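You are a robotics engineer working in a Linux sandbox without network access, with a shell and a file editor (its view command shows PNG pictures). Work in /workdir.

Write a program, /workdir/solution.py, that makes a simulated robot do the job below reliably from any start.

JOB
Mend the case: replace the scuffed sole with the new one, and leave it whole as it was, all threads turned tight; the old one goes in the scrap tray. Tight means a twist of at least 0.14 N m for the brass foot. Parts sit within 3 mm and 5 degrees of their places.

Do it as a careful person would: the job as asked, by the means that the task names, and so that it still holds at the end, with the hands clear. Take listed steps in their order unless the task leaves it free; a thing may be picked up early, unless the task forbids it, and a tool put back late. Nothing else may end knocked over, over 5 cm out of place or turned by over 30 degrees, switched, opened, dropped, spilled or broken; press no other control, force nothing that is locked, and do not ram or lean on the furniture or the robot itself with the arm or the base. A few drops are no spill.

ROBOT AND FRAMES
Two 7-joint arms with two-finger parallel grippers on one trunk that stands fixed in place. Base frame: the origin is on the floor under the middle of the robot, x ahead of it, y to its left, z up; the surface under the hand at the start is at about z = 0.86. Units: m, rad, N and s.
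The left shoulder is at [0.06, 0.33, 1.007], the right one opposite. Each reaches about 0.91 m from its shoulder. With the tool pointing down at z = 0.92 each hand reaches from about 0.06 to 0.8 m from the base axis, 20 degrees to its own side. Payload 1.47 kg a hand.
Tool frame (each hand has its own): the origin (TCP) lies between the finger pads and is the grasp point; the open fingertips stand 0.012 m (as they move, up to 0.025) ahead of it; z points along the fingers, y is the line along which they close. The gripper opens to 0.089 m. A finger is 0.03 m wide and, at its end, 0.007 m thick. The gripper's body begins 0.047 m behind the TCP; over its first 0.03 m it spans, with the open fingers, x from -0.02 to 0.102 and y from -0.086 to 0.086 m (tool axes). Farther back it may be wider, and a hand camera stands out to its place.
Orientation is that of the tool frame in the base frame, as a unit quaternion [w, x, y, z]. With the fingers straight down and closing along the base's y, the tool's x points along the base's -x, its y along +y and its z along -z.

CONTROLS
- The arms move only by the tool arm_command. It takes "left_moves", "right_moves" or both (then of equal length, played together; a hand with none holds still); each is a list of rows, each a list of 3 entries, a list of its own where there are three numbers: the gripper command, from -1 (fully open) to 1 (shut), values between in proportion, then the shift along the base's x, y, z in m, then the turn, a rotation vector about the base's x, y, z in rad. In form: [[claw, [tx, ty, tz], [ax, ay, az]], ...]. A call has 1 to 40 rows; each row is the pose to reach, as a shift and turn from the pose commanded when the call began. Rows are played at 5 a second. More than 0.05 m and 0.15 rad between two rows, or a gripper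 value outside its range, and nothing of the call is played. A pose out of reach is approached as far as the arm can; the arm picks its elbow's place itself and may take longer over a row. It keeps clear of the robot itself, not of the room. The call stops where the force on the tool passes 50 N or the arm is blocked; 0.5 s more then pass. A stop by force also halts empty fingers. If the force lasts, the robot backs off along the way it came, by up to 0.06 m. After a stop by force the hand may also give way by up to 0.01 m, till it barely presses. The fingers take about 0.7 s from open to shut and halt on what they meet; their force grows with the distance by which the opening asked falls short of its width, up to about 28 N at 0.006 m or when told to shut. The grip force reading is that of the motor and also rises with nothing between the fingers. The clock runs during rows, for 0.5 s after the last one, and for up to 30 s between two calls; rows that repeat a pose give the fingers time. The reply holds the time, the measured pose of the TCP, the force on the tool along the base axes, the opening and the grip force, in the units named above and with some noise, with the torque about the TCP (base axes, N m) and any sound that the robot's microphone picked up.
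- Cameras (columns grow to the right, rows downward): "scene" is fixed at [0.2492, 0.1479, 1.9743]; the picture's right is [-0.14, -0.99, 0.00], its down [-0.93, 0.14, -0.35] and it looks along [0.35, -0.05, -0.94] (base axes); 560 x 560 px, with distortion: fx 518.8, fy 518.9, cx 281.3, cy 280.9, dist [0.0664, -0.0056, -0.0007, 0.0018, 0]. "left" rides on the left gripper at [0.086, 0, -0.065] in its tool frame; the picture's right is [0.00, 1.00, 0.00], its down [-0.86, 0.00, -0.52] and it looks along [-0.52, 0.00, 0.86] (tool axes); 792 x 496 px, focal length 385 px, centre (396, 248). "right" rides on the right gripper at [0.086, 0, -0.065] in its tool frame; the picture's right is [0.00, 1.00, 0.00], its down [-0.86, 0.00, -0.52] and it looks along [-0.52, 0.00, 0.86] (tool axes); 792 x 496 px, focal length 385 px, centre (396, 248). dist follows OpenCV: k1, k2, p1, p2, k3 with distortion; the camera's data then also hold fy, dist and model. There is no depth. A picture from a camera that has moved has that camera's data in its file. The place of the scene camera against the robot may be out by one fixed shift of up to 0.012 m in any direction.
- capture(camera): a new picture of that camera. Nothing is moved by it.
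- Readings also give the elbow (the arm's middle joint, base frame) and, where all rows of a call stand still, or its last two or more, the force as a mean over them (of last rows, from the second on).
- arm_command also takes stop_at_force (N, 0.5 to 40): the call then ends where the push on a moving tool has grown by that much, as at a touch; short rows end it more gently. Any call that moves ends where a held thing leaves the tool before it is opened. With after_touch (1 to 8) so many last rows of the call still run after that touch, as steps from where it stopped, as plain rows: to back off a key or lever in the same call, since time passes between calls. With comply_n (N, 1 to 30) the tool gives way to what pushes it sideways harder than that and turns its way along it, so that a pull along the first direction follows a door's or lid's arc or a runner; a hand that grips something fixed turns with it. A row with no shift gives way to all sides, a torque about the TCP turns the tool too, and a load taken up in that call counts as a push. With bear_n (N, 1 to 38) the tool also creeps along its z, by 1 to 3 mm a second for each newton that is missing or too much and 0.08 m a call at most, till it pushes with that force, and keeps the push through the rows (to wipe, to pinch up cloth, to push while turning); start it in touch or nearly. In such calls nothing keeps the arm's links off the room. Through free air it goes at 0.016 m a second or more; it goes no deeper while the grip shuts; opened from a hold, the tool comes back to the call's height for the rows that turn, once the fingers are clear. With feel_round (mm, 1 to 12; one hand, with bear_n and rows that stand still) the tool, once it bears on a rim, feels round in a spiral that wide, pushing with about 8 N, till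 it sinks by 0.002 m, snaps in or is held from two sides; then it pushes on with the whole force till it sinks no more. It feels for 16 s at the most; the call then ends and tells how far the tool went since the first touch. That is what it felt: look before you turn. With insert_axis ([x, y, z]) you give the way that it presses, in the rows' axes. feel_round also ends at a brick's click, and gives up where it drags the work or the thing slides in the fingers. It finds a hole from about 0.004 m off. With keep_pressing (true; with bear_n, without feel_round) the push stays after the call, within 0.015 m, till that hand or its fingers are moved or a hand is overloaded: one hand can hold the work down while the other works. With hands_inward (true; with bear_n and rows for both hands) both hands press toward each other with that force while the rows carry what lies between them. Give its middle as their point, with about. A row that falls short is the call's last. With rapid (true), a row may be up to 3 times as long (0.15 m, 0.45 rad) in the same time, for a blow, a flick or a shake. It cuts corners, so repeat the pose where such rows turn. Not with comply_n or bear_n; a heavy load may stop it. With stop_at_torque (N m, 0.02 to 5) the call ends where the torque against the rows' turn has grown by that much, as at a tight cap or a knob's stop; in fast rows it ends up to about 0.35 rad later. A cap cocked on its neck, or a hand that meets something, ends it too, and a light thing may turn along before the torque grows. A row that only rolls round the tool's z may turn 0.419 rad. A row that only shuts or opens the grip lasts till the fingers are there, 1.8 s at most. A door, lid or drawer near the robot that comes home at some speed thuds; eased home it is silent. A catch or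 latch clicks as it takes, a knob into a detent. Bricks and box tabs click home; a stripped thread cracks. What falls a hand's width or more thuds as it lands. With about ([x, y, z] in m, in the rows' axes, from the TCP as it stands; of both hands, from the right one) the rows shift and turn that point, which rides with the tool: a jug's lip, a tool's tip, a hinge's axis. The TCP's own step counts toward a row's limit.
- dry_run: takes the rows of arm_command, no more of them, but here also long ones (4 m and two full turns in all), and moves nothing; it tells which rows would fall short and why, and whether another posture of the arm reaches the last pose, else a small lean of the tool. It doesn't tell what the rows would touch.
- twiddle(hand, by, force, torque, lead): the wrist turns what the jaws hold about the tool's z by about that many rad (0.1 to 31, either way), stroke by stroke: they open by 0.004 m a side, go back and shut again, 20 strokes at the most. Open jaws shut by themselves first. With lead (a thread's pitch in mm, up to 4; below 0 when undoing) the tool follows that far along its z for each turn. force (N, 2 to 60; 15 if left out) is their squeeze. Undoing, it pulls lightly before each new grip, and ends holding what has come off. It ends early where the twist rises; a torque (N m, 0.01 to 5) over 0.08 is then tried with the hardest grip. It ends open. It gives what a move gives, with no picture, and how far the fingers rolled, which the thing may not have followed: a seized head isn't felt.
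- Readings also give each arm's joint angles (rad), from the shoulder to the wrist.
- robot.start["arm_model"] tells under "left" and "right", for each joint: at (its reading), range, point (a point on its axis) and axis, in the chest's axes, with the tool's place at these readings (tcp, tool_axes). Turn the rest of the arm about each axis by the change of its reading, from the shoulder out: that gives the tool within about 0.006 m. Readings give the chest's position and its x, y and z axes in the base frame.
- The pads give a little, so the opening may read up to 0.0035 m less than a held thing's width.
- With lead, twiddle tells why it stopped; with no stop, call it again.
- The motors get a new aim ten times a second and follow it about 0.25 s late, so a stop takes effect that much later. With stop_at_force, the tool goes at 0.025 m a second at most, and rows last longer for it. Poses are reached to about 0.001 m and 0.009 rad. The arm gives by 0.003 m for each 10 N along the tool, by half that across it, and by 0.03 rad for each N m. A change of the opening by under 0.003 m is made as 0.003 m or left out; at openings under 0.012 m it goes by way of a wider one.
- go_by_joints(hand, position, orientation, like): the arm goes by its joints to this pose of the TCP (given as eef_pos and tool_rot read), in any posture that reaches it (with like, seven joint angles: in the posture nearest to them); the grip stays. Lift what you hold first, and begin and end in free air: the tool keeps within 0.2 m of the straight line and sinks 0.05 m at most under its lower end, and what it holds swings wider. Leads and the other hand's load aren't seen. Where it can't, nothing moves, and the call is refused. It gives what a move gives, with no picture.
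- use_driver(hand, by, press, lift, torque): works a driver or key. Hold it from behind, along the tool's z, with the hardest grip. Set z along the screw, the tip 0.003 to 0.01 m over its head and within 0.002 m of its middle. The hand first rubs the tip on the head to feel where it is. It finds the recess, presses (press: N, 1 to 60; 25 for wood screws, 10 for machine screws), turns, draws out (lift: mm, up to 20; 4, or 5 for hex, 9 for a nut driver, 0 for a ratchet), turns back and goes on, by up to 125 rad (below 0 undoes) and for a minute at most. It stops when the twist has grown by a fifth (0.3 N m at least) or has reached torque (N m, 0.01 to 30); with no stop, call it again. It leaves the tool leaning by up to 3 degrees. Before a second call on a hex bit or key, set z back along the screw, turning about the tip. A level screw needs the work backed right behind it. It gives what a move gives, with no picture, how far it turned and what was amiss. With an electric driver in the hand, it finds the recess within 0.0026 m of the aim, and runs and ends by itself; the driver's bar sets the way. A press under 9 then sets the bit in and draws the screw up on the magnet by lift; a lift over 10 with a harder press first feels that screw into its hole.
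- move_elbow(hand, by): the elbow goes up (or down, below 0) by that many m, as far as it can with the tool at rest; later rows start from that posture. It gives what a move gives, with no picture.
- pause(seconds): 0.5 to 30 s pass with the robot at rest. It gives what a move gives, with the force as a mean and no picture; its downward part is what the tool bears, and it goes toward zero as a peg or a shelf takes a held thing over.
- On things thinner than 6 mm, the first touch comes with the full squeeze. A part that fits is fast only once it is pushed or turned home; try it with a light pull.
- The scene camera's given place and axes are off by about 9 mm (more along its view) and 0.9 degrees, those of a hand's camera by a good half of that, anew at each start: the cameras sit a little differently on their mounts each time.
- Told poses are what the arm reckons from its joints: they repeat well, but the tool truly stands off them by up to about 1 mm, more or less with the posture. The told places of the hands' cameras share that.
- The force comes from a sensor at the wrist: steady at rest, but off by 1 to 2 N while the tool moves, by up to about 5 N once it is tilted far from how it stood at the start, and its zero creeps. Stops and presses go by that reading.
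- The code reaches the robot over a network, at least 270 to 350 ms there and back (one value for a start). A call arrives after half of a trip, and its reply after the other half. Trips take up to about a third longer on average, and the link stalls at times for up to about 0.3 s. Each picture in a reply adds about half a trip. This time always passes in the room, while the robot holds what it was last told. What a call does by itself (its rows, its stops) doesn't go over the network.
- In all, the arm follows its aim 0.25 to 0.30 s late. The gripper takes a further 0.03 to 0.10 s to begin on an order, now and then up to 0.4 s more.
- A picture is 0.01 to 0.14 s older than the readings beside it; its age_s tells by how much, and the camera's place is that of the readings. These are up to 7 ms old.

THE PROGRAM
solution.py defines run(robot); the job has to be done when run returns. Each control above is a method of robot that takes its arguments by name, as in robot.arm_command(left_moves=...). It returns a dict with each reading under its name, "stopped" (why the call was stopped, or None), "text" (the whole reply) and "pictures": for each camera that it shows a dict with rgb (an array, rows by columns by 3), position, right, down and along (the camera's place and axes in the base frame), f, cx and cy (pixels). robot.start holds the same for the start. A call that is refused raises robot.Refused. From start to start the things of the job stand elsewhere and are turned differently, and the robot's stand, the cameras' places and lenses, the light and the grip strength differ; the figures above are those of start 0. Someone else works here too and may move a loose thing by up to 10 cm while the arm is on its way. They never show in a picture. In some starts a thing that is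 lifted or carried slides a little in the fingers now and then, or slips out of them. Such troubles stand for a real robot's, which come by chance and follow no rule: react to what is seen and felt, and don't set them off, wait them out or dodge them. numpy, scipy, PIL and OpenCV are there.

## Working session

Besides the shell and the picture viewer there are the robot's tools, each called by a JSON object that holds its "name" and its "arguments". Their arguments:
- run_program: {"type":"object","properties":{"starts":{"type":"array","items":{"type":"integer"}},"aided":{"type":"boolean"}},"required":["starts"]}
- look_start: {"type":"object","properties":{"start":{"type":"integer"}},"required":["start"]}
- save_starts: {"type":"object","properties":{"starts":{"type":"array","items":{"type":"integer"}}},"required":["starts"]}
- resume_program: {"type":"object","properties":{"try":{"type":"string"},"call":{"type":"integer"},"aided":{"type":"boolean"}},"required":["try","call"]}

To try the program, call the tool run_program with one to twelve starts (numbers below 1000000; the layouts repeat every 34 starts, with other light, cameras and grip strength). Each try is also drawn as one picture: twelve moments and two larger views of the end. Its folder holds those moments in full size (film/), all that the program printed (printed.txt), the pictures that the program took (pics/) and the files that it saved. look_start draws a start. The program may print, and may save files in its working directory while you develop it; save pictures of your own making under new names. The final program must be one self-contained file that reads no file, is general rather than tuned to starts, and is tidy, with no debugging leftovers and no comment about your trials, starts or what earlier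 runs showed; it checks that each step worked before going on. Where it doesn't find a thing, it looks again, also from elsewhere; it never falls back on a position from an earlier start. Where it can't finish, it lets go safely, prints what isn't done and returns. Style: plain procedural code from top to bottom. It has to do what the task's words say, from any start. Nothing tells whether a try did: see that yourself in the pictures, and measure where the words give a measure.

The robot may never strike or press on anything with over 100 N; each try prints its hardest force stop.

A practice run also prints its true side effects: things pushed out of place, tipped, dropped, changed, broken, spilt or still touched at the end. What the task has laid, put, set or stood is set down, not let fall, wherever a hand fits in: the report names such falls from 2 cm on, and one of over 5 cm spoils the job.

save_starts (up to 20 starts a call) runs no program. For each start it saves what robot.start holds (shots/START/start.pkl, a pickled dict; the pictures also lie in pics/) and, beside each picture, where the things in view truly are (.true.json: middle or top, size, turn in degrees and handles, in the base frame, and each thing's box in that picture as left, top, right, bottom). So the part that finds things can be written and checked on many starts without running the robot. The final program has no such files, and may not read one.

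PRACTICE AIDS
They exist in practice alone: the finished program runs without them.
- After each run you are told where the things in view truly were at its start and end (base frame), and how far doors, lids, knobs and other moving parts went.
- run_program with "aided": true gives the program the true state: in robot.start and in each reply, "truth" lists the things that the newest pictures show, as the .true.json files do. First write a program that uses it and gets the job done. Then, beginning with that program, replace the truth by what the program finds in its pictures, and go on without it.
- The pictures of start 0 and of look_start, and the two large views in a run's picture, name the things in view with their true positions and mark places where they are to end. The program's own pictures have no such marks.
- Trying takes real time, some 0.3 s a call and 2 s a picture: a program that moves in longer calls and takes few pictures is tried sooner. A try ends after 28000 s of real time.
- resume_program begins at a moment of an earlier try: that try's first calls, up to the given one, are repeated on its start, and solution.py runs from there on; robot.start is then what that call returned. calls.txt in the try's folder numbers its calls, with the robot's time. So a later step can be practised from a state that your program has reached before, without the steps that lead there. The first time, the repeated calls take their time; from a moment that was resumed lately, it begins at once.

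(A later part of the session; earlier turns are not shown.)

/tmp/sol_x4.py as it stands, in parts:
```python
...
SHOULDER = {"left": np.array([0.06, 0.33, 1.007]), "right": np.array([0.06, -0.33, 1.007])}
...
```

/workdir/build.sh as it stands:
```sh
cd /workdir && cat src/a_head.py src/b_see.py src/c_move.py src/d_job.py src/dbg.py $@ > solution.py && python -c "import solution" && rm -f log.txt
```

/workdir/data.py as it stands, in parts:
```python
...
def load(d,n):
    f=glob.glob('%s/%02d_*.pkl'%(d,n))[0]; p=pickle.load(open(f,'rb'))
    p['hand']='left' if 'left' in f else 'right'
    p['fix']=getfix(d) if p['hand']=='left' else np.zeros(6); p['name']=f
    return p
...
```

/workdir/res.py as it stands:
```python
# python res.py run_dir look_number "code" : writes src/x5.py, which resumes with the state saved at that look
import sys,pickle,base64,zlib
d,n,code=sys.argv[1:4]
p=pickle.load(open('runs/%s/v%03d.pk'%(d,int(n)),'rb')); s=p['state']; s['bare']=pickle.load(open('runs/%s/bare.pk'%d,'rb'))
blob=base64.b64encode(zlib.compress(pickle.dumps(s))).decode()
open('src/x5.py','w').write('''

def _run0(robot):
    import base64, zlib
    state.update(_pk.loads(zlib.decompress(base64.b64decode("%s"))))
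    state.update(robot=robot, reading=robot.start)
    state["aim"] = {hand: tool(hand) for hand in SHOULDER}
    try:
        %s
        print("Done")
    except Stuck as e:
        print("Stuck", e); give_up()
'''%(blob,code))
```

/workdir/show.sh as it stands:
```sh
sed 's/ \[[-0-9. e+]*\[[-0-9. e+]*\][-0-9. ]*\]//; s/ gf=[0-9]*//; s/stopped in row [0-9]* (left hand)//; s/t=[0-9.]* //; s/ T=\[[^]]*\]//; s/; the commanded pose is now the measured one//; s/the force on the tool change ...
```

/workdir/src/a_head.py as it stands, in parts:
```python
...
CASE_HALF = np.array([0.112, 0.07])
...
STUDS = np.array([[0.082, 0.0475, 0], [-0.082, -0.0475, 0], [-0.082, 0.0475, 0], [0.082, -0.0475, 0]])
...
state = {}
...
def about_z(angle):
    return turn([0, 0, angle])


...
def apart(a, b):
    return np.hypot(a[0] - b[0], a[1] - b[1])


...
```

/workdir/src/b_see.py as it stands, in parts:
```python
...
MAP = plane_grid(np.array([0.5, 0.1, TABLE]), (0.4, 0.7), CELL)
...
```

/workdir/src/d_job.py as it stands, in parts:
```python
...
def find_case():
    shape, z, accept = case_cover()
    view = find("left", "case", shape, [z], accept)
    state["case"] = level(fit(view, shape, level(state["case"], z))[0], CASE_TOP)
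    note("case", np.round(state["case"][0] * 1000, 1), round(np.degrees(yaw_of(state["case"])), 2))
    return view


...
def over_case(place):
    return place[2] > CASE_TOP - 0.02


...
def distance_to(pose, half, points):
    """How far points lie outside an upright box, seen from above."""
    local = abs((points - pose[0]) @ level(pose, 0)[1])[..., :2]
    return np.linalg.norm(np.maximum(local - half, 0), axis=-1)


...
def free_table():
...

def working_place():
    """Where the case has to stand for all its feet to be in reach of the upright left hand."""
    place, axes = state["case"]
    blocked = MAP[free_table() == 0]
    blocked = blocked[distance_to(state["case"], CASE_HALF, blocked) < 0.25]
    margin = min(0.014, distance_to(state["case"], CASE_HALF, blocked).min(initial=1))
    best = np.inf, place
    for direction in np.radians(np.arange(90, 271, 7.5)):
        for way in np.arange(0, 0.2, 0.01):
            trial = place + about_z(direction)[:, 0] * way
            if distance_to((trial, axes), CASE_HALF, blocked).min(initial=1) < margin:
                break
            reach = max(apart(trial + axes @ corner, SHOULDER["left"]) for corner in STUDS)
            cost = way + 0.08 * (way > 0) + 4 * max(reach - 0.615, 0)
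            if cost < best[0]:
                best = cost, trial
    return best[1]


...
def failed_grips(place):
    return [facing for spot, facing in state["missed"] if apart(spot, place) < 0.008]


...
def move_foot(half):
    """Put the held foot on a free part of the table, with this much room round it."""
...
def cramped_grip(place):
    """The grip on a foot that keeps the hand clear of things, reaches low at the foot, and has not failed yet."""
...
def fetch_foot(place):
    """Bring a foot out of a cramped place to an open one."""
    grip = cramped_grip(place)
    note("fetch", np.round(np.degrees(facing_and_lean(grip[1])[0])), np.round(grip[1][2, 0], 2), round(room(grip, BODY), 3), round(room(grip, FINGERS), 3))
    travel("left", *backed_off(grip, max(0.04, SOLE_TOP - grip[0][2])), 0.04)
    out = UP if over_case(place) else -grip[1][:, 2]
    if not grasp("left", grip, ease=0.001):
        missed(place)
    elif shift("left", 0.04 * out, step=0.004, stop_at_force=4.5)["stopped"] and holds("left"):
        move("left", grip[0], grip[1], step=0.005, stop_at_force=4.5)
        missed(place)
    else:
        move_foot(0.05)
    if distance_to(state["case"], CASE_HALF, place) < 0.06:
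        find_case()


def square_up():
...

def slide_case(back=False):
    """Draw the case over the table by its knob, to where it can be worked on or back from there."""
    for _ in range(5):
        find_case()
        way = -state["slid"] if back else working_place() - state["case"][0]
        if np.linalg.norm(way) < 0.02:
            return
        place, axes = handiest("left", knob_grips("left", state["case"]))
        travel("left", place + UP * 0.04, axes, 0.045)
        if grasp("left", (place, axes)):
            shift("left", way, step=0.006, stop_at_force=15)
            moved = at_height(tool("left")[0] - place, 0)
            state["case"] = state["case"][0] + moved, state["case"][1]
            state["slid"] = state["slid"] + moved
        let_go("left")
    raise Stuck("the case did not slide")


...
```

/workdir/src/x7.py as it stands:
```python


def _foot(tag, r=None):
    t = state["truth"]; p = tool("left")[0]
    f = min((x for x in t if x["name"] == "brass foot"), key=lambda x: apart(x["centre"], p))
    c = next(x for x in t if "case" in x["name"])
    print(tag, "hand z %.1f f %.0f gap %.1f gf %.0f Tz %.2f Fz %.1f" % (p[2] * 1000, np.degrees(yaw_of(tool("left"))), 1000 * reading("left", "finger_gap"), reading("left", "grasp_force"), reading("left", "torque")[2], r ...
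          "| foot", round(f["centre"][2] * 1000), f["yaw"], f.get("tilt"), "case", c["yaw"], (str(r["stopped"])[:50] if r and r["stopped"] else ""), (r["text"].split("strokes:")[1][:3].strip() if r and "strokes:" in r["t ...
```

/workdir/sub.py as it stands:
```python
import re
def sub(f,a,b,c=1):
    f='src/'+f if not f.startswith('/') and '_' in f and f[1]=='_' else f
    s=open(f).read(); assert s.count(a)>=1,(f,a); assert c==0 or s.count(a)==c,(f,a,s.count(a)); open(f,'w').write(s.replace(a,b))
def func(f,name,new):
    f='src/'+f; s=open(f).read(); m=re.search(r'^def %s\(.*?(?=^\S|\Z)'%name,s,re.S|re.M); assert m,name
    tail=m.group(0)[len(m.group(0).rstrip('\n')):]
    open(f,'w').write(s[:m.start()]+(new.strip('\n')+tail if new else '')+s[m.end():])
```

```bash
cd /workdir && python - <<'E'
from sub import *
func('d_job.py','working_place','''def working_place(clear_of=None):
    """Where the case has to stand for all its feet to be in reach of the upright left hand, or to leave room round a place."""
    place, axes = state["case"]
    blocked = MAP[free_table() == 0]
    blocked = blocked[distance_to(state["case"], CASE_HALF, blocked) < 0.25]
    margin = min(0.014, distance_to(state["case"], CASE_HALF, blocked).min(initial=1))
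    best = np.inf, place
    for direction in np.radians(np.arange(0, 360, 7.5)):
        for way in np.arange(0, 0.2, 0.01):
            trial = place + about_z(direction)[:, 0] * way
            if distance_to((trial, axes), CASE_HALF, blocked).min(initial=1) < margin:
                break
            reach = max(apart(trial + axes @ corner, SHOULDER["left"]) for corner in STUDS)
            cost = way + 0.08 * (way > 0) + 4 * max(reach - 0.615, 0)
            if clear_of is not None:
                cost += 12 * max(0.09 - distance_to((trial, axes), CASE_HALF, clear_of), 0)
            if cost < best[0]:
                best = cost, trial
    return best[1]
''')
sub('d_job.py','''def slide_case(back=False):
    """Draw the case over the table by its knob, to where it can be worked on or back from there."""
    for _ in range(5):
        find_case()
        way = -state["slid"] if back else working_place() - state["case"][0]
''','''def slide_case(back=False, clear_of=None):
    """Draw the case over the table by its knob, to where it can be worked on or back from there."""
    for _ in range(5):
        find_case()
        way = -state["slid"] if back else working_place(clear_of) - state["case"][0]
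''')
sub('d_job.py','''    """Bring a foot out of a cramped place to an open one."""
    grip = cramped_grip(place)
''','''    """Bring a foot out of a cramped place to an open one; if it is hard to get at, draw the case away from it meanwhile."""
    near_case = distance_to(state["case"], CASE_HALF, place) < 0.12
    if near_case and failed_grips(place) and not over_case(place):
        slide_case(clear_of=place)
    grip = cramped_grip(place)
''')
sub('d_job.py','''    else:
        move_foot(0.05)
    if distance_to(state["case"], CASE_HALF, place) < 0.06:
        find_case()
''','''    elif move_foot(0.05) and near_case:
        return slide_case()
    if near_case:
        find_case()
''')
E
sh build.sh src/x7.py src/x5.py
```

```text
(no output)
```

{"name": "resume_program", "arguments": {"try": "027_start3065", "call": 136, "aided": true}}

```text
start 3065: the program ran to its end; ended at 387 s after 61 calls; force stops 0; side effects: vanity foot is still touched; picture: runs/032_start3065/film.png
truly, at the start (base frame, m): green vanity case middle [0.563, 0.041, 0.92], turned -66.0 degrees; new sole middle [0.546, 0.353, 0.882], turned -142.0 degrees; guard rim middle [0.567, 0.042, 0.968], turned -66.0 degrees; brass foot middle [0.491, 0.098, 0.98], turned -66.0 degrees; brass foot middle [0.557, -0.052, 0.98], turned -66.0 degrees; brass foot middle [0.578, 0.137, 0.98], turned -66.0 degrees; brass foot middle [0.644, -0.014, 0.98], turned -66.0 degrees; scuffed sole middle [0.567, 0.042, 0.974], turned -66.0 degrees; scrap tray top [0.568, -0.263, 0.863], turned -72.0 degrees; scrap tray middle [0.568, -0.263, 0.875], turned -72.0 degrees
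truly, at the end (base frame, m): green vanity case middle [0.454, -0.005, 0.92], turned -66.0 degrees; new sole middle [0.546, 0.353, 0.882], turned -142.0 degrees; guard rim middle [0.458, -0.004, 0.968], turned -66.0 degrees; brass foot middle [0.25, -0.088, 0.888], turned -39.0 degrees; brass foot middle [0.448, -0.098, 0.98], turned -66.0 degrees; brass foot middle [0.468, 0.091, 0.98], turned -66.0 degrees; brass foot middle [0.329, 0.435, 0.868], turned 11.0 degrees; scuffed sole middle [0.458, -0.004, 0.974], turned -66.0 degrees; scrap tray top [0.568, -0.263, 0.863], turned -72.0 degrees; scrap tray middle [0.568, -0.263, 0.875], turned -72.0 degrees
end hand z 905.9 f -67 gap 22.0 gf 29 Tz 0.01 Fz -0.9 | foot 888 -39.0 0 case -66.0  
Done
```

```bash
cd /workdir && r=$(ls runs | tail -1); grep -E "^<<|fetch |foot seen|foot \[|_force': (4.0|15)|2r \[1.00 \[0. 0. 0.\]" runs/$r/log.txt | cut -c1-190 | head -50
```

```text
     foot seen [454.4 216.1 860. ]
     fetch 112.0 -0.37 0.026 0.01
#6 t=287.1 l 17r [0.10 [  7.6 -18.3 -49.7] 0.0 0.0 0.0]{'_force': 4.0} -> p=[453.5 219.2 896.2] f=112.59 l=21.74 F=[-1.0, 0.0, 3.2] T=[0.22, -0.03, 0.08] gap=0.0399 gf=0 j=0.9,-0.3,-0.7,2.6,
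#8 t=290.2 l 2r [1.00 [0. 0. 0.] 0.0 0.0 0.0] -> p=[454.8 219.8 900.1] f=112.59 l=21.84 F=[-0.3, -0.8, 5.6] T=[0.18, -0.02, 0.04] gap=0.0000 gf=22 j=0.9,-0.3,-0.7,2.6,0.2,0.6,2.0  
<< fetch_foot  case 526 89 920 -66/0; new 546 353 882 -142/0; rim 530 90 968 -66/0; foot 519 -4 980 -66/0; foot 541 185 980 -66/0; foot 329 435 868 11/0; scu 530 90 974 -66/0; tray 568 -263 
     foot seen [462.2 216.4 860. ]
#21 t=312.1 l 17r [-0.01 [ -0.   0. -49.] 0.0 0.0 0.0]{'_force': 4.0} -> p=[530.   90.2 988.9] f=23.77 l=0.11 F=[0.2, -0.7, 0.3] T=[0.1, 0.02, 0.0] gap=0.0448 gf=0 j=1.0,0.2,-0.6,1.8,0.1,1.2
#23 t=315.1 l 2r [1.00 [0. 0. 0.] 0.0 0.0 0.0] -> p=[529.8  90.3 990.7] f=23.77 l=0.11 F=[-0.6, -0.4, 0.6] T=[0.31, 0.14, 0.01] gap=0.0220 gf=28 j=1.0,0.2,-0.6,1.8,0.1,1.2,0.8  
#24 t=320.9 l 22r [1.00 [-73.1 -95.2   0. ] 0.0 0.0 0.0]{'_force': 15} -> p=[457.8  -3.7 990.8] f=23.90 l=0.16 F=[2.2, 1.9, -0.1] T=[-0.07, -0.15, -0.05] gap=0.0220 gf=28 j=1.2,0.2,-0.5,1.8,
<< slide_case  case 454 -5 920 -66/0; new 546 353 882 -142/0; rim 458 -4 968 -66/0; foot 462 214 868 97/0; foot 448 -98 980 -66/0; foot 468 91 980 -66/0; foot 329 435 868 11/0; scu 458 -4 97
     fetch 68.0 0.0 0.025 0.046
#33 t=335.5 l 17r [0.10 [  0.   0. -49.] 0.0 0.0 0.0]{'_force': 4.0} -> p=[461.7 216.4 892.2] f=67.73 l=0.11 F=[0.0, -0.3, 4.8] T=[0.26, 0.13, 0.03] gap=0.0403 gf=0 j=0.9,-0.1,-0.7,2.4,-0.1,
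#35 t=338.6 l 2r [1.00 [0. 0. 0.] 0.0 0.0 0.0] -> p=[461.8 216.3 893.4] f=67.57 l=0.16 F=[0.1, -0.7, 0.5] T=[0.14, 0.07, -0.01] gap=0.0220 gf=28 j=0.9,-0.1,-0.7,2.4,-0.1,0.9,1.5  
#40 t=352.9 l 21r [1.00 [ -0.   -0.  -56.2] 0.0 0.0 0.0]{'_force': 4.0} -> p=[250.3 -90.1 893.6] f=-67.41 l=0.11 F=[0.1, -1.0, 0.0] T=[0.12, 0.02, 0.01] gap=0.0220 gf=27 j=1.4,0.1,-0.3,2.2,0
<< slide_case  case 454 -5 920 -66/0; new 546 353 882 -142/0; rim 458 -4 968 -66/0; foot 250 -88 868 -39/0; foot 448 -98 980 -66/0; foot 468 91 980 -66/0; foot 329 435 868 11/0; scu 458 -4 9
<< fetch_foot  case 454 -5 920 -66/0; new 546 353 882 -142/0; rim 458 -4 968 -66/0; foot 250 -88 868 -39/0; foot 448 -98 980 -66/0; foot 468 91 980 -66/0; foot 329 435 868 11/0; scu 458 -4 9
     foot seen [250.8 -88.4 860. ]
     foot [249.8 -88.1 860. ] [-2.1  1.7  0. ] 1.0
#52 t=371.0 l 17r [0.01 [  0.    0.  -49.5] 0.0 0.0 0.0]{'_force': 4.0} -> p=[249.6 -88.3 884. ] f=-67.67 l=0.11 F=[0.0, -0.5, 0.3] T=[0.11, 0.02, 0.01] gap=0.0441 gf=0 j=1.2,0.1,-0.1,2.2,0.
#54 t=373.9 l 2r [1.00 [0. 0. 0.] 0.0 0.0 0.0] -> p=[249.3 -88.2 886. ] f=-67.67 l=0.11 F=[-0.1, -0.5, -0.2] T=[0.07, 0.03, 0.0] gap=0.0220 gf=27 j=1.2,0.1,-0.1,2.2,0.0,0.9,-0.0  
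#57 t=379.0 l 2r [1.00 [0. 0. 0.] 0.0 0.0 0.0] -> p=[249.8 -88.5 886.2] f=22.49 l=0.47 F=[0.4, -0.6, -0.2] T=[0.06, 0.05, 0.01] gap=0.0220 gf=28 j=1.2,0.1,-0.1,2.2,0.0,0.9,1.5  
#60 t=384.2 l 2r [1.00 [0. 0. 0.] 0.0 0.0 0.0] -> p=[249.6 -88.2 886.1] f=-67.41 l=0.11 F=[0.3, -0.3, -0.2] T=[0.06, 0.02, 0.0] gap=0.0220 gf=28 j=1.1,0.1,-0.0,2.2,0.0,0.9,-0.0  
<< pick_foot  case 454 -5 920 -66/0; new 546 353 882 -142/0; rim 458 -4 968 -66/0; foot 250 -88 888 -39/0; foot 448 -98 980 -66/0; foot 468 91 980 -66/0; foot 329 435 868 11/0; scu 458 -4 97
```

```bash
cd /workdir && python res.py 027_start3090 96 'state.setdefault("slid",np.zeros(3)); print(state["feet"], state["capped"]); state["feet"].insert(0, min((stud(n, SOLE_TOP) for n in range(4)), key=lambda s: apart(s, tool("left")[0]))); pick_foot(); _foot("end"); park_foot(); take_foot_off(2)' && sh build.sh src/x7.py src/x5.py; awk '/^#84 /,/^#100 /' runs/027_start3090/log.txt | cut -c1-170
```

```text
#84 t=184.7 l 15r [1.00 [0.  0.  0.8] 0.8 0.1 302.7]{'torque': 0.12} -> p=[ 573.1   16.5 1001.1] f=118.66 l=0.11 F=[-0.2, -0.5, -0.2] T=[0.07, -0.03, 0.0] gap=0.0215 gf=2
     turned 16.736051246413084
#85 t=186.1 l 2r [0.26 [0. 0. 0.] 0.0 0.0 0.0] -> p=[ 573.1   16.5 1001.1] f=118.66 l=0.11 F=[-0.3, -0.3, -0.3] T=[0.05, -0.04, 0.0] gap=0.0328 gf=0 j=0.8,0.5,-0.3,1.3,0.
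#86 t=190.2 l 15r [0.26 [0. 0. 0.] -0.6 -0.2 -303.0] -> p=[ 573.5   17.  1001.1] f=175.53 l=0.32 F=[0.0, -0.5, -0.1] T=[0.06, 0.01, 0.0] gap=0.0328 gf=0 j=0.2,0.5,0.5,1.3
#87 t=191.6 l 2r [1.00 [0. 0. 0.] 0.0 0.0 0.0] -> p=[ 573.4   16.8 1001.2] f=175.64 l=0.32 F=[0.1, -1.0, 0.1] T=[0.08, -0.01, -0.01] gap=0.0218 gf=28 j=0.2,0.5,0.5,1.3,-0
#88 t=195.5 l 15r [1.00 [0.  0.  0.8] 0.8 0.6 302.9]{'torque': 0.12} -> p=[ 572.6   16.6 1001.6] f=118.41 l=0.32 F=[-0.2, -0.1, 0.0] T=[0.02, -0.03, 0.0] gap=0.0218 gf=27
     turned 22.020279643960507
#89 t=196.9 l 2r [1.00 [0. 0. 1.] 0.0 0.0 0.0] -> p=[ 572.6   16.6 1002.7] f=118.25 l=0.32 F=[-0.3, -0.3, -0.4] T=[0.05, -0.05, 0.0] gap=0.0218 gf=28 j=0.8,0.5,-0.3,1.3,0
#90 t=198.2 l 2r [1.00 [0. 0. 1.] 0.0 0.0 0.0] -> p=[ 572.6   16.5 1004.3] f=118.25 l=0.32 F=[-0.3, -0.3, -0.4] T=[0.04, -0.03, 0.0] gap=0.0218 gf=28 j=0.8,0.5,-0.3,1.3,0
#91 t=199.4 l 2r [1.00 [0. 0. 1.] 0.0 0.0 0.0] -> p=[ 572.6   16.5 1004.9] f=118.25 l=0.32 F=[-0.4, -0.4, -0.6] T=[0.06, -0.05, 0.0] gap=0.0218 gf=28 j=0.8,0.5,-0.3,1.3,0
#92 t=201.1 l 10r [1.00 [ 0.  0. 25.] 0.0 0.0 0.0]{'_force': 9} -> p=[ 572.7   16.5 1018.2] f=118.25 l=0.32 F=[-0.1, -0.1, 0.0] T=[0.01, 0.0, 0.0] gap=0.0000 gf=22 j=0.8,
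<< unscrew True case 532 105 920 -98/0; new 733 475 882 26/0; rim 537 104 968 -98/0; foot 445 385 868 1/0; foot 479 29 980 -98/0; foot 595 179 980 -98/0; foot 573 16 983 
>> park_foot
#93 t=202.8 l 2r [0.19 [0. 0. 0.] 0.0 0.0 0.0] -> p=[ 572.7   16.5 1017.9] f=118.25 l=0.26 F=[-0.2, -0.2, 0.0] T=[0.03, -0.02, 0.0] gap=0.0359 gf=0 j=0.8,0.5,-0.3,1.3,0.1
#94 t=204.5 l 4r [0.19 [ 0.   0.2 40. ] 0.0 0.0 0.0] -> p=[ 572.5   16.5 1057.8] f=118.25 l=0.26 F=[-0.1, -0.5, -0.2] T=[0.07, -0.01, 0.0] gap=0.0359 gf=0 j=0.7,0.5,-0.3,
>> pick_foot
#95 t=207.6 l 11r [-0.35 [ 0.1 -0.2 -8.1] -0.0 0.4 174.0] -> p=[ 572.8   16.  1049.9] f=-67.83 l=0.16 F=[-0.2, -0.6, 0.2] T=[0.1, -0.03, 0.0] gap=0.0601 gf=0 j=0.4,0.5,0.
#96 look left look<find_foot<pick_foot
     foot seen [570.1  22.  965. ]
>> unscrew
#97 t=209.8 l 3r [0.26 [0.1 0.2 0. ] -0.0 0.0 36.3] -> p=[ 572.9   16.1 1049.8] f=-31.21 l=0.11 F=[-0.4, -0.4, -0.1] T=[0.07, -0.04, 0.0] gap=0.0328 gf=0 j=0.5,0.5,0.1,1.
#98 t=211.0 l 2r [0.26 [ -0.    0.1 -20.5] -0.0 0.0 -0.0] -> p=[ 572.5   17.3 1028.9] f=-31.32 l=0.11 F=[-0.4, -0.7, 0.1] T=[0.11, -0.06, 0.0] gap=0.0328 gf=0 j=0.5,0.5,0
#99 look left look<unscrew<g
     over stud [-0.22  0.07  0.1 ] 0.86 1
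#100 t=212.8 l 2r [0.26 [  0.1  -0.2 -10.9] -0.0 0.0 -0.0] -> p=[ 572.9   16.5 1018.3] f=-31.32 l=0.11 F=[-0.3, -0.4, 0.3] T=[0.05, -0.03, 0.0] gap=0.0328 gf=0 j=0.5,0.5,
```

{"name": "resume_program", "arguments": {"try": "027_start3090", "call": 96, "aided": true}}

```text
start 3090: the program ran to its end; ended at 376 s after 89 calls; force stops 0; side effects: none; picture: runs/033_start3090/film.png
truly, at the start (base frame, m): green vanity case middle [0.532, 0.105, 0.92], turned -98.0 degrees; new sole middle [0.733, 0.475, 0.882], turned 26.0 degrees; guard rim middle [0.537, 0.105, 0.968], turned -98.0 degrees; brass foot middle [0.501, 0.192, 0.98], turned -98.0 degrees; brass foot middle [0.479, 0.03, 0.98], turned -98.0 degrees; brass foot middle [0.595, 0.18, 0.98], turned -98.0 degrees; brass foot middle [0.573, 0.017, 0.98], turned -98.0 degrees; scuffed sole middle [0.537, 0.105, 0.974], turned -98.0 degrees; scrap tray top [0.548, -0.21, 0.863], turned -100.0 degrees; scrap tray middle [0.548, -0.21, 0.875], turned -100.0 degrees
truly, at the end (base frame, m): green vanity case middle [0.532, 0.105, 0.92], turned -98.0 degrees; new sole middle [0.733, 0.475, 0.882], turned 26.0 degrees; guard rim middle [0.537, 0.104, 0.968], turned -98.0 degrees; brass foot middle [0.445, 0.385, 0.868], turned 1.0 degrees; brass foot middle [0.31, 0.385, 0.868], turned 17.0 degrees; brass foot middle [0.595, 0.179, 0.98], turned -98.0 degrees; brass foot middle [0.38, 0.384, 0.868], turned 94.0 degrees; scuffed sole middle [0.537, 0.104, 0.974], turned -98.0 degrees; scrap tray top [0.548, -0.21, 0.863], turned -100.0 degrees; repair board middle [0.672, 0.444, 0.864], turned -95.0 degrees
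[array([0.4455, 0.3855, 0.86  ])] {2, 3}
end hand z 905.8 f 23 gap 21.8 gf 28 Tz 0.00 Fz -0.6 | foot 888 117.0 0 case -98.0  
Done
```

```bash
cd /workdir && r=$(ls runs | tail -1); grep -E "^<<|turned|foot seen|orque'|r \[1.00 \[.*[1-9][0-9]\.[0-9]\] ->" runs/$r/log.txt | cut -c1-210 | head -50
```

```text
     foot seen [570.1  22.  965. ]
#10 t=222.2 l 9r [1.00 [-0.   0.  -0.4] -0.2 0.1 -159.1]{'torque': 0.12} -> p=[572.9  16.7 998.2] f=169.45 l=0.16 F=[0.5, -0.5, 0.4] T=[0.05, 0.0, 0.01] gap=0.0215 gf=28 j=0.2,0.5,0.5,1.3,-0.3,1.4,-2.6  
#12 t=227.5 l 15r [1.00 [ 0.  -0.   0.9] 0.4 -0.4 308.4]{'torque': 0.12} -> p=[573.   17.1 998.8] f=117.84 l=0.36 F=[-0.4, -0.7, 0.4] T=[0.06, -0.04, -0.01] gap=0.0215 gf=28 j=0.8,0.5,-0.3,1.3,0.1,1.4,2.5  
     turned 21.605801422079832
<< unscrew True case 532 105 920 -98/0; new 733 475 882 26/0; rim 537 104 968 -98/0; foot 445 385 868 1/0; foot 479 29 980 -98/0; foot 595 179 980 -98/0; foot 573 16 1011 -130/1; scu 537 104 974 -98/0; tray 548
#18 t=239.8 l 17r [1.00 [-1.931e+02  3.684e+02 -1.000e-01] -0.1 -0.2 -117.9] -> p=[ 380.   384.6 1049.4] f=0.11 l=0.23 F=[-0.2, -0.5, -0.4] T=[0.08, -0.03, 0.0] gap=0.0215 gf=28 j=0.6,-0.7,-0.6,2.3,-0.4,1.5,0.2
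     foot seen [382.6 384.9 860. ]
     foot seen [397.8 439.9 860. ]
<< pick_foot  case 532 105 920 -98/0; new 733 475 882 26/0; rim 537 104 968 -98/0; foot 445 385 868 1/0; foot 479 29 980 -98/0; foot 595 179 980 -98/0; foot 398 439 888 117/0; scu 537 104 974 -98/0
#49 t=289.6 l 5r [1.00 [-17.6 -54.2  -0.1] 0.0 -0.0 -22.7] -> p=[ 379.8  384.8 1049.9] f=0.11 l=0.41 F=[-0.5, -0.3, -0.2] T=[0.04, -0.07, 0.0] gap=0.0218 gf=28 j=0.6,-0.7,-0.6,2.3,-0.3,1.4,0.2  
<< park_foot  case 532 105 920 -98/0; new 733 475 882 26/0; rim 537 104 968 -98/0; foot 445 385 868 1/0; foot 479 29 980 -98/0; foot 595 179 980 -98/0; foot 380 384 868 94/0; scu 537 104 974 -98/0
<< slide_case  case 532 105 920 -98/0; new 733 475 882 26/0; rim 537 104 968 -98/0; foot 445 385 868 1/0; foot 479 29 980 -98/0; foot 595 179 980 -98/0; foot 380 384 868 94/0; scu 537 104 974 -98/0; tray 548 -2
#63 t=312.7 l 4r [1.00 [0. 0. 0.] 0.1 0.0 57.3] -> p=[478.5  29.4 998.4] f=21.79 l=0.16 F=[-0.2, -0.9, 0.4] T=[0.11, -0.04, 0.01] gap=0.0211 gf=28 j=1.0,0.1,-0.4,1.8,0.1,1.2,1.0  
#67 t=322.9 l 15r [1.00 [0.  0.  0.9] 0.6 0.4 313.1]{'torque': 0.12} -> p=[478.6  29.8 999. ] f=122.77 l=0.26 F=[-0.5, -0.3, 0.8] T=[0.08, -0.1, 0.03] gap=0.0211 gf=28 j=1.1,0.2,-0.5,1.8,0.1,1.2,2.7  
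     turned 5.466558878782622
#71 t=333.6 l 15r [1.00 [ 0.  -0.   0.9] 0.2 -0.1 312.8]{'torque': 0.12} -> p=[478.6  29.5 999.7] f=123.13 l=0.11 F=[-0.7, -0.2, 0.6] T=[0.06, -0.08, 0.02] gap=0.0218 gf=28 j=1.1,0.1,-0.5,1.8,0.1,1.2,2.7  
     turned 10.92938310381277
#75 t=344.3 l 15r [1.00 [ 0.  -0.   0.9] 0.3 -0.4 312.7]{'torque': 0.12} -> p=[ 478.4   29.4 1000.6] f=122.36 l=0.32 F=[-0.2, -0.8, 0.0] T=[0.05, -0.06, -0.01] gap=0.0211 gf=28 j=1.1,0.2,-0.5,1.8,0.1,1.2,2.7  
     turned 16.384764159285357
#79 t=355.5 l 15r [1.00 [ 0.  -0.   0.9] 0.8 -0.1 312.3]{'torque': 0.12} -> p=[ 478.7   29.3 1001.3] f=123.18 l=0.34 F=[-0.5, -0.5, 0.8] T=[0.08, -0.07, 0.0] gap=0.0218 gf=28 j=1.1,0.2,-0.5,1.8,0.1,1.2,2.7  
     turned 21.83640675645774
<< unscrew True case 532 105 920 -98/0; new 733 475 882 26/0; rim 537 104 968 -98/0; foot 445 385 868 1/0; foot 478 29 1012 117/0; foot 595 179 980 -98/0; foot 380 384 868 94/0; scu 537 104 974 -98/0; tray 548 
<< park_foot  case 532 105 920 -98/0; new 733 475 882 26/0; rim 537 104 968 -98/0; foot 445 385 868 1/0; foot 310 385 868 17/0; foot 595 179 980 -98/0; foot 380 384 868 94/0; scu 537 104 974 -98/0
```

```bash
cd /workdir && grep -nE "DROP|GOT|^<<" runs/027_start3066/log.txt | tail -12 | cut -c1-230; awk '/DROP/{n=NR} {a[NR]=$0} END{for(i=n-6;i<n+14;i++) print a[i]}' runs/027_start3066/log.txt | cut -c1-170
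```

```text
569:     GOT 2 70 [([345, 160, 888], 0), ([503, 42, 980], 0), ([630, 183, 980], 0), ([345, 375, 868], 0)]
575:     DROP 3 [594. 214. 860.] 0.83
598:<< fetch_foot  case 562 113 920 -102/0; new 718 452 882 110/0; rim 567 112 968 -102/0; foot 521 240 869 -163/147; foot 503 42 980 -102/0; foot 630 183 980 -102/0; foot 345 375 868 -42/0; scu 567 112 974 -102/0; tray 677 -223 8
617:<< fetch_foot  case 562 113 920 -102/0; new 718 452 882 110/0; rim 567 112 968 -102/0; foot 514 231 868 -168/146; foot 503 42 980 -102/0; foot 630 183 980 -102/0; foot 345 375 868 -42/0; scu 567 112 974 -102/0; tray 677 -223 8
636:<< fetch_foot  case 563 113 920 -102/0; new 718 452 882 110/0; rim 567 112 968 -102/0; foot 510 225 869 176/147; foot 503 42 980 -102/0; foot 631 182 980 -102/0; foot 345 375 868 -42/0; scu 567 112 974 -102/0; tray 677 -223 87
660:<< fetch_foot  case 563 113 920 -102/0; new 718 452 882 110/0; rim 567 112 968 -102/0; foot 346 157 868 -74/146; foot 503 42 980 -102/0; foot 631 182 980 -102/0; foot 345 375 868 -42/0; scu 567 112 974 -102/0; tray 677 -223 87
719:<< tip_foot  case 563 113 920 -102/0; new 718 452 882 110/0; rim 567 112 968 -102/0; foot 292 143 869 -76/147; foot 503 42 980 -102/0; foot 631 182 980 -102/0; foot 345 375 868 -42/0; scu 567 112 974 -102/0
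791:<< tip_foot  case 563 113 920 -102/0; new 718 452 882 110/0; rim 567 112 968 -102/0; foot 297 147 868 -39/180; foot 503 42 980 -102/0; foot 631 182 980 -102/0; foot 345 375 868 -42/0; scu 567 112 974 -102/0
829:<< tip_foot  case 563 113 920 -102/0; new 718 452 882 110/0; rim 567 112 968 -102/0; foot 300 156 871 -24/90; foot 503 42 980 -102/0; foot 631 182 980 -102/0; foot 345 375 868 -42/0; scu 567 112 974 -102/0
871:<< tip_foot  case 563 113 920 -102/0; new 718 452 882 110/0; rim 567 112 968 -102/0; foot 300 158 868 110/0; foot 503 42 980 -102/0; foot 631 182 980 -102/0; foot 345 375 868 -42/0; scu 567 112 974 -102/0
894:<< pick_foot  case 563 113 920 -102/0; new 718 452 882 110/0; rim 567 112 968 -102/0; foot 301 158 888 111/0; foot 503 42 980 -102/0; foot 631 182 980 -102/0; foot 345 375 868 -42/0; scu 567 112 974 -102/0
895:     GOT 3 441 [([301, 158, 888], 0), ([503, 42, 980], 0), ([631, 182, 980], 0), ([345, 375, 868], 0)]
     GOT 2 70 [([345, 160, 888], 0), ([503, 42, 980], 0), ([630, 183, 980], 0), ([345, 375, 868], 0)]
#438 t=873.7 l 5r [1.00 [ -0.4   0.  144.4] -0.1 0.1 -0.0] -> p=[ 344.8  159.8 1049.6] f=-22.37 l=0.26 F=[0.2, -0.7, -0.3] T=[0.11, 0.02, 0.01] gap=0.0216 gf=28 j=0.5,-0.
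#439 t=877.4 l 14r [1.00 [6.500e+01 2.152e+02 1.000e-01] -0.1 -0.3 92.3] -> p=[ 409.7  375.1 1049.7] f=69.80 l=0.32 F=[0.2, -0.7, -0.3] T=[0.12, 0.02, 0.0] gap=0.0216 gf=
#440 t=879.6 l 7r [0.20 [ 183.6 -160.1    0. ] 0.0 0.0 0.0] -> p=[ 593.6  214.4 1050.6] f=69.80 l=0.23 F=[0.0, -0.7, 0.6] T=[0.1, 0.0, 0.0] gap=0.0355 gf=0 j=0.1,0.2,0.1,
#441 t=880.9 l 2r [0.19 [0. 0. 0.] 0.0 0.0 0.0] -> p=[ 593.   214.8 1049.7] f=69.80 l=0.23 F=[0.3, -0.7, 0.1] T=[0.12, 0.04, 0.0] gap=0.0355 gf=0 j=0.1,0.2,0.1,1.5,-0.0,1
#442 t=882.6 l 4r [0.19 [-0.1 -0.1 40. ] 0.0 0.0 0.0] -> p=[ 593.2  214.5 1089.7] f=69.80 l=0.23 F=[0.1, -0.4, 0.0] T=[0.07, 0.02, 0.0] gap=0.0355 gf=0 j=0.1,0.2,0.1,1.4,
     DROP 3 [594. 214. 860.] 0.83
>> pick_foot
#443 t=883.8 l 2r [-0.35 [  0.3   0.  -40.3] -0.1 0.2 5.4] -> p=[ 593.4  214.8 1049.5] f=75.21 l=0.36 F=[0.2, -0.7, 0.1] T=[0.11, 0.04, -0.01] gap=0.0595 gf=0 j=0.1,0.2,0
#444 look left look<find_foot<pick_foot
     foot seen [526.4 249.8 860. ]
#445 t=886.1 l 3r [-0.35 [-67.2  35.3   0.1] 0.0 -0.1 31.2] -> p=[ 526.3  250.3 1050. ] f=106.51 l=0.11 F=[0.2, -0.8, 0.4] T=[0.13, 0.04, 0.01] gap=0.0595 gf=0 j=0.1,-0.0
#446 look left look<find_foot<pick_foot
     foot seen [526.3 251.3 860. ]
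>> fetch_foot
     fetch 90.0 -0.37 0.022 0.009
#447 t=888.6 l 4r [0.10 [-0.1 42.3  0. ] -21.6 -3.1 -16.2] -> p=[ 526.1  292.7 1050.5] f=90.08 l=21.60 F=[0.4, -1.2, -0.1] T=[0.16, 0.05, -0.02] gap=0.0396 gf=0 j=0.0,-0.
#448 t=890.1 l 3r [0.10 [  0.   -0.1 -90.4] -0.0 -0.0 -0.0] -> p=[525.8 292.2 959. ] f=90.08 l=21.60 F=[0.1, -1.0, 0.2] T=[0.15, 0.02, 0.0] gap=0.0396 gf=0 j=0.0,0.0,-0.1
#449 t=892.0 l 5r [0.10 [  0.1 -13.4 -33.3] -0.0 -0.0 -0.0] -> p=[526.  278.5 925.5] f=90.08 l=21.60 F=[0.4, -0.6, 0.0] T=[0.09, 0.06, -0.02] gap=0.0396 gf=0 j=0.0,0.1,-0
#450 t=894.6 l 17r [0.10 [ -0.  -19.5 -48.7] 0.0 0.0 0.0]{'_force': 4.0} -> p=[526.9 267.4 895.8] f=90.08 l=21.60 F=[0.0, -0.8, 1.0] T=[0.14, 0.02, -0.01] gap=0.0396 gf=0
```

```bash
cd /workdir && ls runs/027_start3066 | grep -v "^v[0-9]" ; for r in runs/027_*; do echo $r $(cat $r/printed.txt | tr '\n' ' ' | cut -c1-150); done; tail -30 runs/027_start3066/log.txt | cut -c1-220
```

```text
bare.pk
calls.txt
film
film.png
log.txt
pics
printed.txt
solution.py
runs/027_start3060 got 0 29; Stopped: a foot was not found. Not done: take the feet off, take the rim off, take the old sole off, put the old sole in the tray, put the n
runs/027_start3061 got 0 64; got 1 67; got 2 33; got 3 69; got 4 60; got 5 69; got 6 65; Stopped: test over. Not done: take the feet off, take the rim off, take the old
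runs/027_start3063 got 0 466; got 1 62; got 2 178; got 3 27; got 4 167; Stopped: test over. Not done: take the feet off, take the rim off, take the old sole off, put the
runs/027_start3065 Stopped: a foot was not found. Not done: take the feet off, take the rim off, take the old sole off, put the old sole in the tray, put the new sole on
runs/027_start3066 got 0 206; got 1 66; got 2 70; got 3 441; Stopped: a foot was not found. Not done: take the feet off, take the rim off, take the old sole off, put the
runs/027_start3068 got 0 220; got 1 145; got 2 25; got 3 28; got 4 71; got 5 58; got 6 28; Stopped: test over. Not done: take the feet off, take the rim off, take the ol
runs/027_start3070 got 0 390; got 1 66; got 2 112; got 3 61; got 4 26; got 5 116; got 6 26; Stopped: test over. Not done: take the feet off, take the rim off, take the o
runs/027_start3075 got 0 58; got 1 67; got 2 67; got 3 217; got 4 139; got 5 67; got 6 64; Stopped: test over. Not done: take the feet off, take the rim off, take the ol
runs/027_start3089 got 0 66; got 1 67; got 2 534; got 3 190; Stopped: test over. Not done: take the feet off, take the rim off, take the old sole off, put the old sole i
runs/027_start3090 Stopped: a foot was not found. Not done: take the feet off, take the rim off, take the old sole off, put the old sole in the tray, put the new sole on
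runs/027_start3091 got 0 67; got 1 184; got 2 68; got 3 390; Stopped: a foot was not found. Not done: take the feet off, take the rim off, take the old sole off, put the
runs/027_start3093 Stopped: a foot did not come off. Not done: take the feet off, take the rim off, take the old sole off, put the old sole in the tray, put the new sole
     foot seen
#697 t=1339.4 l 6r [-0.35 [  92.6 -142.2    0. ] 0.1 -0.0 90.0] -> p=[ 542.3   -5.2 1099.7] f=-101.77 l=0.16 F=[0.0, -0.9, 0.0] T=[0.15, 0.0, -0.01] gap=0.0600 gf=0 j=0.3,0.5,0.5,1.1,-0.2,1.6,-1.1  
#698 look left look<find_foot<pick_foot
     foot seen
#699 t=1343.0 l 11r [-0.35 [4.960e+01 2.348e+02 1.000e-01] 0.0 0.1 180.0] -> p=[ 591.7  230.1 1100.4] f=78.23 l=0.16 F=[-0.2, -0.7, 0.1] T=[0.12, -0.01, 0.0] gap=0.0600 gf=0 j=0.2,0.2,-0.0,1.4,0.0,1.5,1.6  
#700 look left look<find_foot<pick_foot
     foot seen
#701 t=1345.8 l 7r [-0.35 [ 9.260e+01 -1.424e+02 -1.000e-01] 7.2 -16.3 -89.4] -> p=[ 684.1   86.7 1099.2] f=-12.05 l=15.87 F=[-0.1, -0.7, 0.3] T=[0.11, 0.0, 0.03] gap=0.0600 gf=0 j=0.2,0.5,0.2,1.1,-0.1,1.3,0.2  
#702 look left look<find_foot<pick_foot
     foot seen
#703 t=1348.6 l 6r [-0.35 [-3.244e+02  1.329e+02  2.000e-01] 4.2 15.5 11.9] -> p=[ 359.5  220.4 1099.4] f=0.11 l=0.26 F=[-0.2, -0.4, -0.2] T=[0.09, 0.0, 0.0] gap=0.0600 gf=0 j=0.1,-0.5,0.2,2.2,0.1,1.5,0.3  
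#704 look left look<find_foot<pick_foot
     foot seen
#705 t=1351.2 l 6r [-0.35 [ 1.000e-01 -3.201e+02  1.000e-01] 0.0 0.0 -0.0] -> p=[ 359.7 -100.8 1100.8] f=0.11 l=0.00 F=[0.5, -0.5, 0.2] T=[0.08, 0.07, -0.01] gap=0.0600 gf=0 j=0.4,0.2,0.7,1.4,-0.1,1.5,1.1  
#706 look left look<find_foot<pick_foot
     foot seen
#707 t=1355.0 l 7r [-0.35 [ 2.401e+02  3.202e+02 -2.000e-01] -0.0 0.0 -0.0] -> p=[ 599.8  219.4 1099.9] f=0.11 l=0.00 F=[0.0, -0.6, -0.1] T=[0.11, 0.01, -0.01] gap=0.0600 gf=0 j=-0.1,0.3,0.3,1.3,-0.1,1.6,0.3  
#708 look left look<find_foot<pick_foot
     foot seen
#709 t=1358.5 l 7r [-0.35 [-240.   320.1    0. ] 0.0 0.0 -0.0] -> p=[ 360.3  540.4 1100.2] f=-0.00 l=0.26 F=[0.1, -0.8, 0.1] T=[0.14, 0.03, -0.01] gap=0.0600 gf=0 j=-0.5,-0.4,-0.1,2.0,-0.0,1.5,-0.6  
#710 look left look<find_foot<pick_foot
     foot seen
#711 t=1362.2 l 10r [-0.35 [ 239.9 -640.1   -0. ] -12.2 -15.3 0.0] -> p=[ 600.6 -100.1 1100.9] f=-0.23 l=19.66 F=[-0.2, -0.7, 0.2] T=[0.12, -0.04, 0.03] gap=0.0600 gf=0 j=0.3,0.6,0.6,1.0,-0.4,1.3,0.8  
#712 look left look<find_foot<pick_foot
     foot seen
#713 t=1365.7 l 10r [-0.35 [-1.0e-01  6.4e+02 -2.0e-01] 12.2 15.3 0.0] -> p=[ 599.8  540.5 1099.8] f=-0.23 l=0.26 F=[-0.1, -0.6, 0.1] T=[0.11, 0.0, -0.01] gap=0.0600 gf=0 j=-0.6,0.4,0.4,1.1,-0.1,1.6,-0.3  
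#714 look left look<find_foot<pick_foot
     foot seen
#715 t=1368.2 l 5r [-1.00 [-300.   -60.1   70. ] 0.0 0.1 32.1] -> p=[ 299.8  480.4 1170.3] f=32.27 l=0.16 F=[0.4, -0.5, -0.4] T=[0.1, 0.06, 0.0] gap=0.0888 gf=0 j=-0.8,-0.6,0.2,2.0,0.1,1.8,-0.1  
#716 t=1369.4 r 2r [-1.00 [ 0.  -0.1  0. ] -0.0 0.0 0.0] -> p=[ 299.7 -479.7 1169.8] f=-31.80 l=0.11 F=[-0.3, -0.5, -0.2] T=[0.09, -0.05, -0.01] gap=0.0888 gf=0 j=-0.1,-0.6,-0.3,2.0,-0.2,1.8,0.2  
```

```bash
cd /workdir && awk '/GOT 3/{p=1} p' runs/027_start3066/log.txt | head -24 | cut -c1-250; python - <<'E'
import pickle,glob
for f in sorted(glob.glob('runs/027_start3066/v6[89]*.pk'))[:6]:
    p=pickle.load(open(f,'rb')); print(f[-7:],[(x['centre'],x.get('tilt')) for x in p['truth'] if x['name']=='brass foot'])
E
```

```text
     GOT 3 441 [([301, 158, 888], 0), ([503, 42, 980], 0), ([631, 182, 980], 0), ([345, 375, 868], 0)]
>> park_foot
#688 t=1325.5 l 5r [1.00 [3.000e-01 1.000e-01 1.444e+02] 0.1 0.2 0.1] -> p=[ 301.   157.7 1050.2] f=-44.82 l=0.11 F=[0.1, -0.4, 0.0] T=[0.08, 0.03, -0.01] gap=0.0000 gf=23 j=-0.3,-0.8,0.6,2.3,0.4,1.5,-0.6 stopped in row 5 (left hand): the held thing 
#689 t=1327.1 l 2r [0.19 [0. 0. 0.] 0.0 0.0 0.0] -> p=[ 300.9  157.7 1050.1] f=-44.82 l=0.11 F=[-0.1, -0.4, 0.0] T=[0.09, -0.01, 0.0] gap=0.0360 gf=0 j=-0.3,-0.8,0.6,2.3,0.4,1.5,-0.6  heard: thud, thud
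#690 t=1328.6 l 3r [0.19 [-0.  -0.1 40. ] 0.0 0.0 0.0] -> p=[ 301.2  158.2 1090.3] f=-44.82 l=0.11 F=[0.4, -0.6, 0.2] T=[0.09, 0.07, 0.0] gap=0.0360 gf=0 j=-0.3,-0.8,0.6,2.2,0.4,1.6,-0.6  
>> pick_foot
#691 t=1329.9 l 2r [-0.35 [  0.   -0.  -40.2] -0.1 0.0 9.3] -> p=[ 300.9  157.6 1050.2] f=-35.64 l=0.11 F=[0.1, -0.4, 0.1] T=[0.08, 0.04, 0.0] gap=0.0600 gf=0 j=-0.3,-0.8,0.6,2.3,0.4,1.5,-0.5  
#692 look left look<find_foot<pick_foot
     foot seen
#693 t=1332.4 l 5r [-0.35 [ 0.  0. -0.] -0.0 0.0 74.5] -> p=[ 300.9  157.7 1050.4] f=38.90 l=0.23 F=[0.1, -0.5, 0.0] T=[0.09, 0.03, 0.0] gap=0.0600 gf=0 j=-0.6,-1.1,0.7,2.3,0.6,1.7,0.6  
#694 look left look<find_foot<pick_foot
     foot seen
#695 t=1336.6 l 14r [-0.35 [148.6 -20.8  49.9] 0.0 0.1 129.1] -> p=[ 449.6  136.7 1099.9] f=167.83 l=0.36 F=[0.1, -0.5, 0.1] T=[0.09, 0.02, 0.0] gap=0.0600 gf=0 j=-0.0,-0.2,0.4,1.8,0.1,1.5,-3.0  
#696 look left look<find_foot<pick_foot
     foot seen
#697 t=1339.4 l 6r [-0.35 [  92.6 -142.2    0. ] 0.1 -0.0 90.0] -> p=[ 542.3   -5.2 1099.7] f=-101.77 l=0.16 F=[0.0, -0.9, 0.0] T=[0.15, 0.0, -0.01] gap=0.0600 gf=0 j=0.3,0.5,0.5,1.1,-0.2,1.6,-1.1  
#698 look left look<find_foot<pick_foot
     foot seen
#699 t=1343.0 l 11r [-0.35 [4.960e+01 2.348e+02 1.000e-01] 0.0 0.1 180.0] -> p=[ 591.7  230.1 1100.4] f=78.23 l=0.16 F=[-0.2, -0.7, 0.1] T=[0.12, -0.01, 0.0] gap=0.0600 gf=0 j=0.2,0.2,-0.0,1.4,0.0,1.5,1.6  
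#700 look left look<find_foot<pick_foot
     foot seen
#701 t=1345.8 l 7r [-0.35 [ 9.260e+01 -1.424e+02 -1.000e-01] 7.2 -16.3 -89.4] -> p=[ 684.1   86.7 1099.2] f=-12.05 l=15.87 F=[-0.1, -0.7, 0.3] T=[0.11, 0.0, 0.03] gap=0.0600 gf=0 j=0.2,0.5,0.2,1.1,-0.1,1.3,0.2  
#702 look left look<find_foot<pick_foot
     foot seen
v692.pk [([0.013, 0.837, 0.011], 90), ([0.503, 0.042, 0.98], 0), ([0.631, 0.182, 0.98], 0), ([0.345, 0.375, 0.868], 0)]
v694.pk [([0.013, 0.837, 0.011], 90), ([0.503, 0.042, 0.98], 0), ([0.631, 0.182, 0.98], 0), ([0.345, 0.375, 0.868], 0)]
v696.pk [([0.013, 0.837, 0.011], 90), ([0.503, 0.042, 0.98], 0), ([0.631, 0.182, 0.98], 0), ([0.345, 0.375, 0.868], 0)]
v698.pk [([0.013, 0.837, 0.011], 90), ([0.503, 0.042, 0.98], 0), ([0.631, 0.182, 0.98], 0), ([0.345, 0.375, 0.868], 0)]
```

```bash
cd /workdir && python lint.py; sh build.sh src/x2.py; cat ev.sh
```

```text
unused local t in call
# events after the last DROP (or last n lines)
L=runs/$1/log.txt; a=$(grep -n "${3:-DROP}" $L | tail -1 | cut -d: -f1); tail -n +${a:-1} $L | grep "^<<\|DROP\|foot seen\|bore\|widths\|  fetch\|foot \[\|left the tool\|leant\|out of reach\|look" | sed 's/array//g; s/foot \([0-9]* [-0-9]* [0-9]*\)/F \1/g; s/; scu.*//; s/look left look<//; s/<pick_foot.*//' | sh show.sh 140 | awk '/^#[0-9]* find_foot/{printf "%s ",$1; next} /^#[0-9]* pick_foot/{printf "%s ",$1; next} {sub(/^ +/,""); print}' | head -${2:-30}
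```

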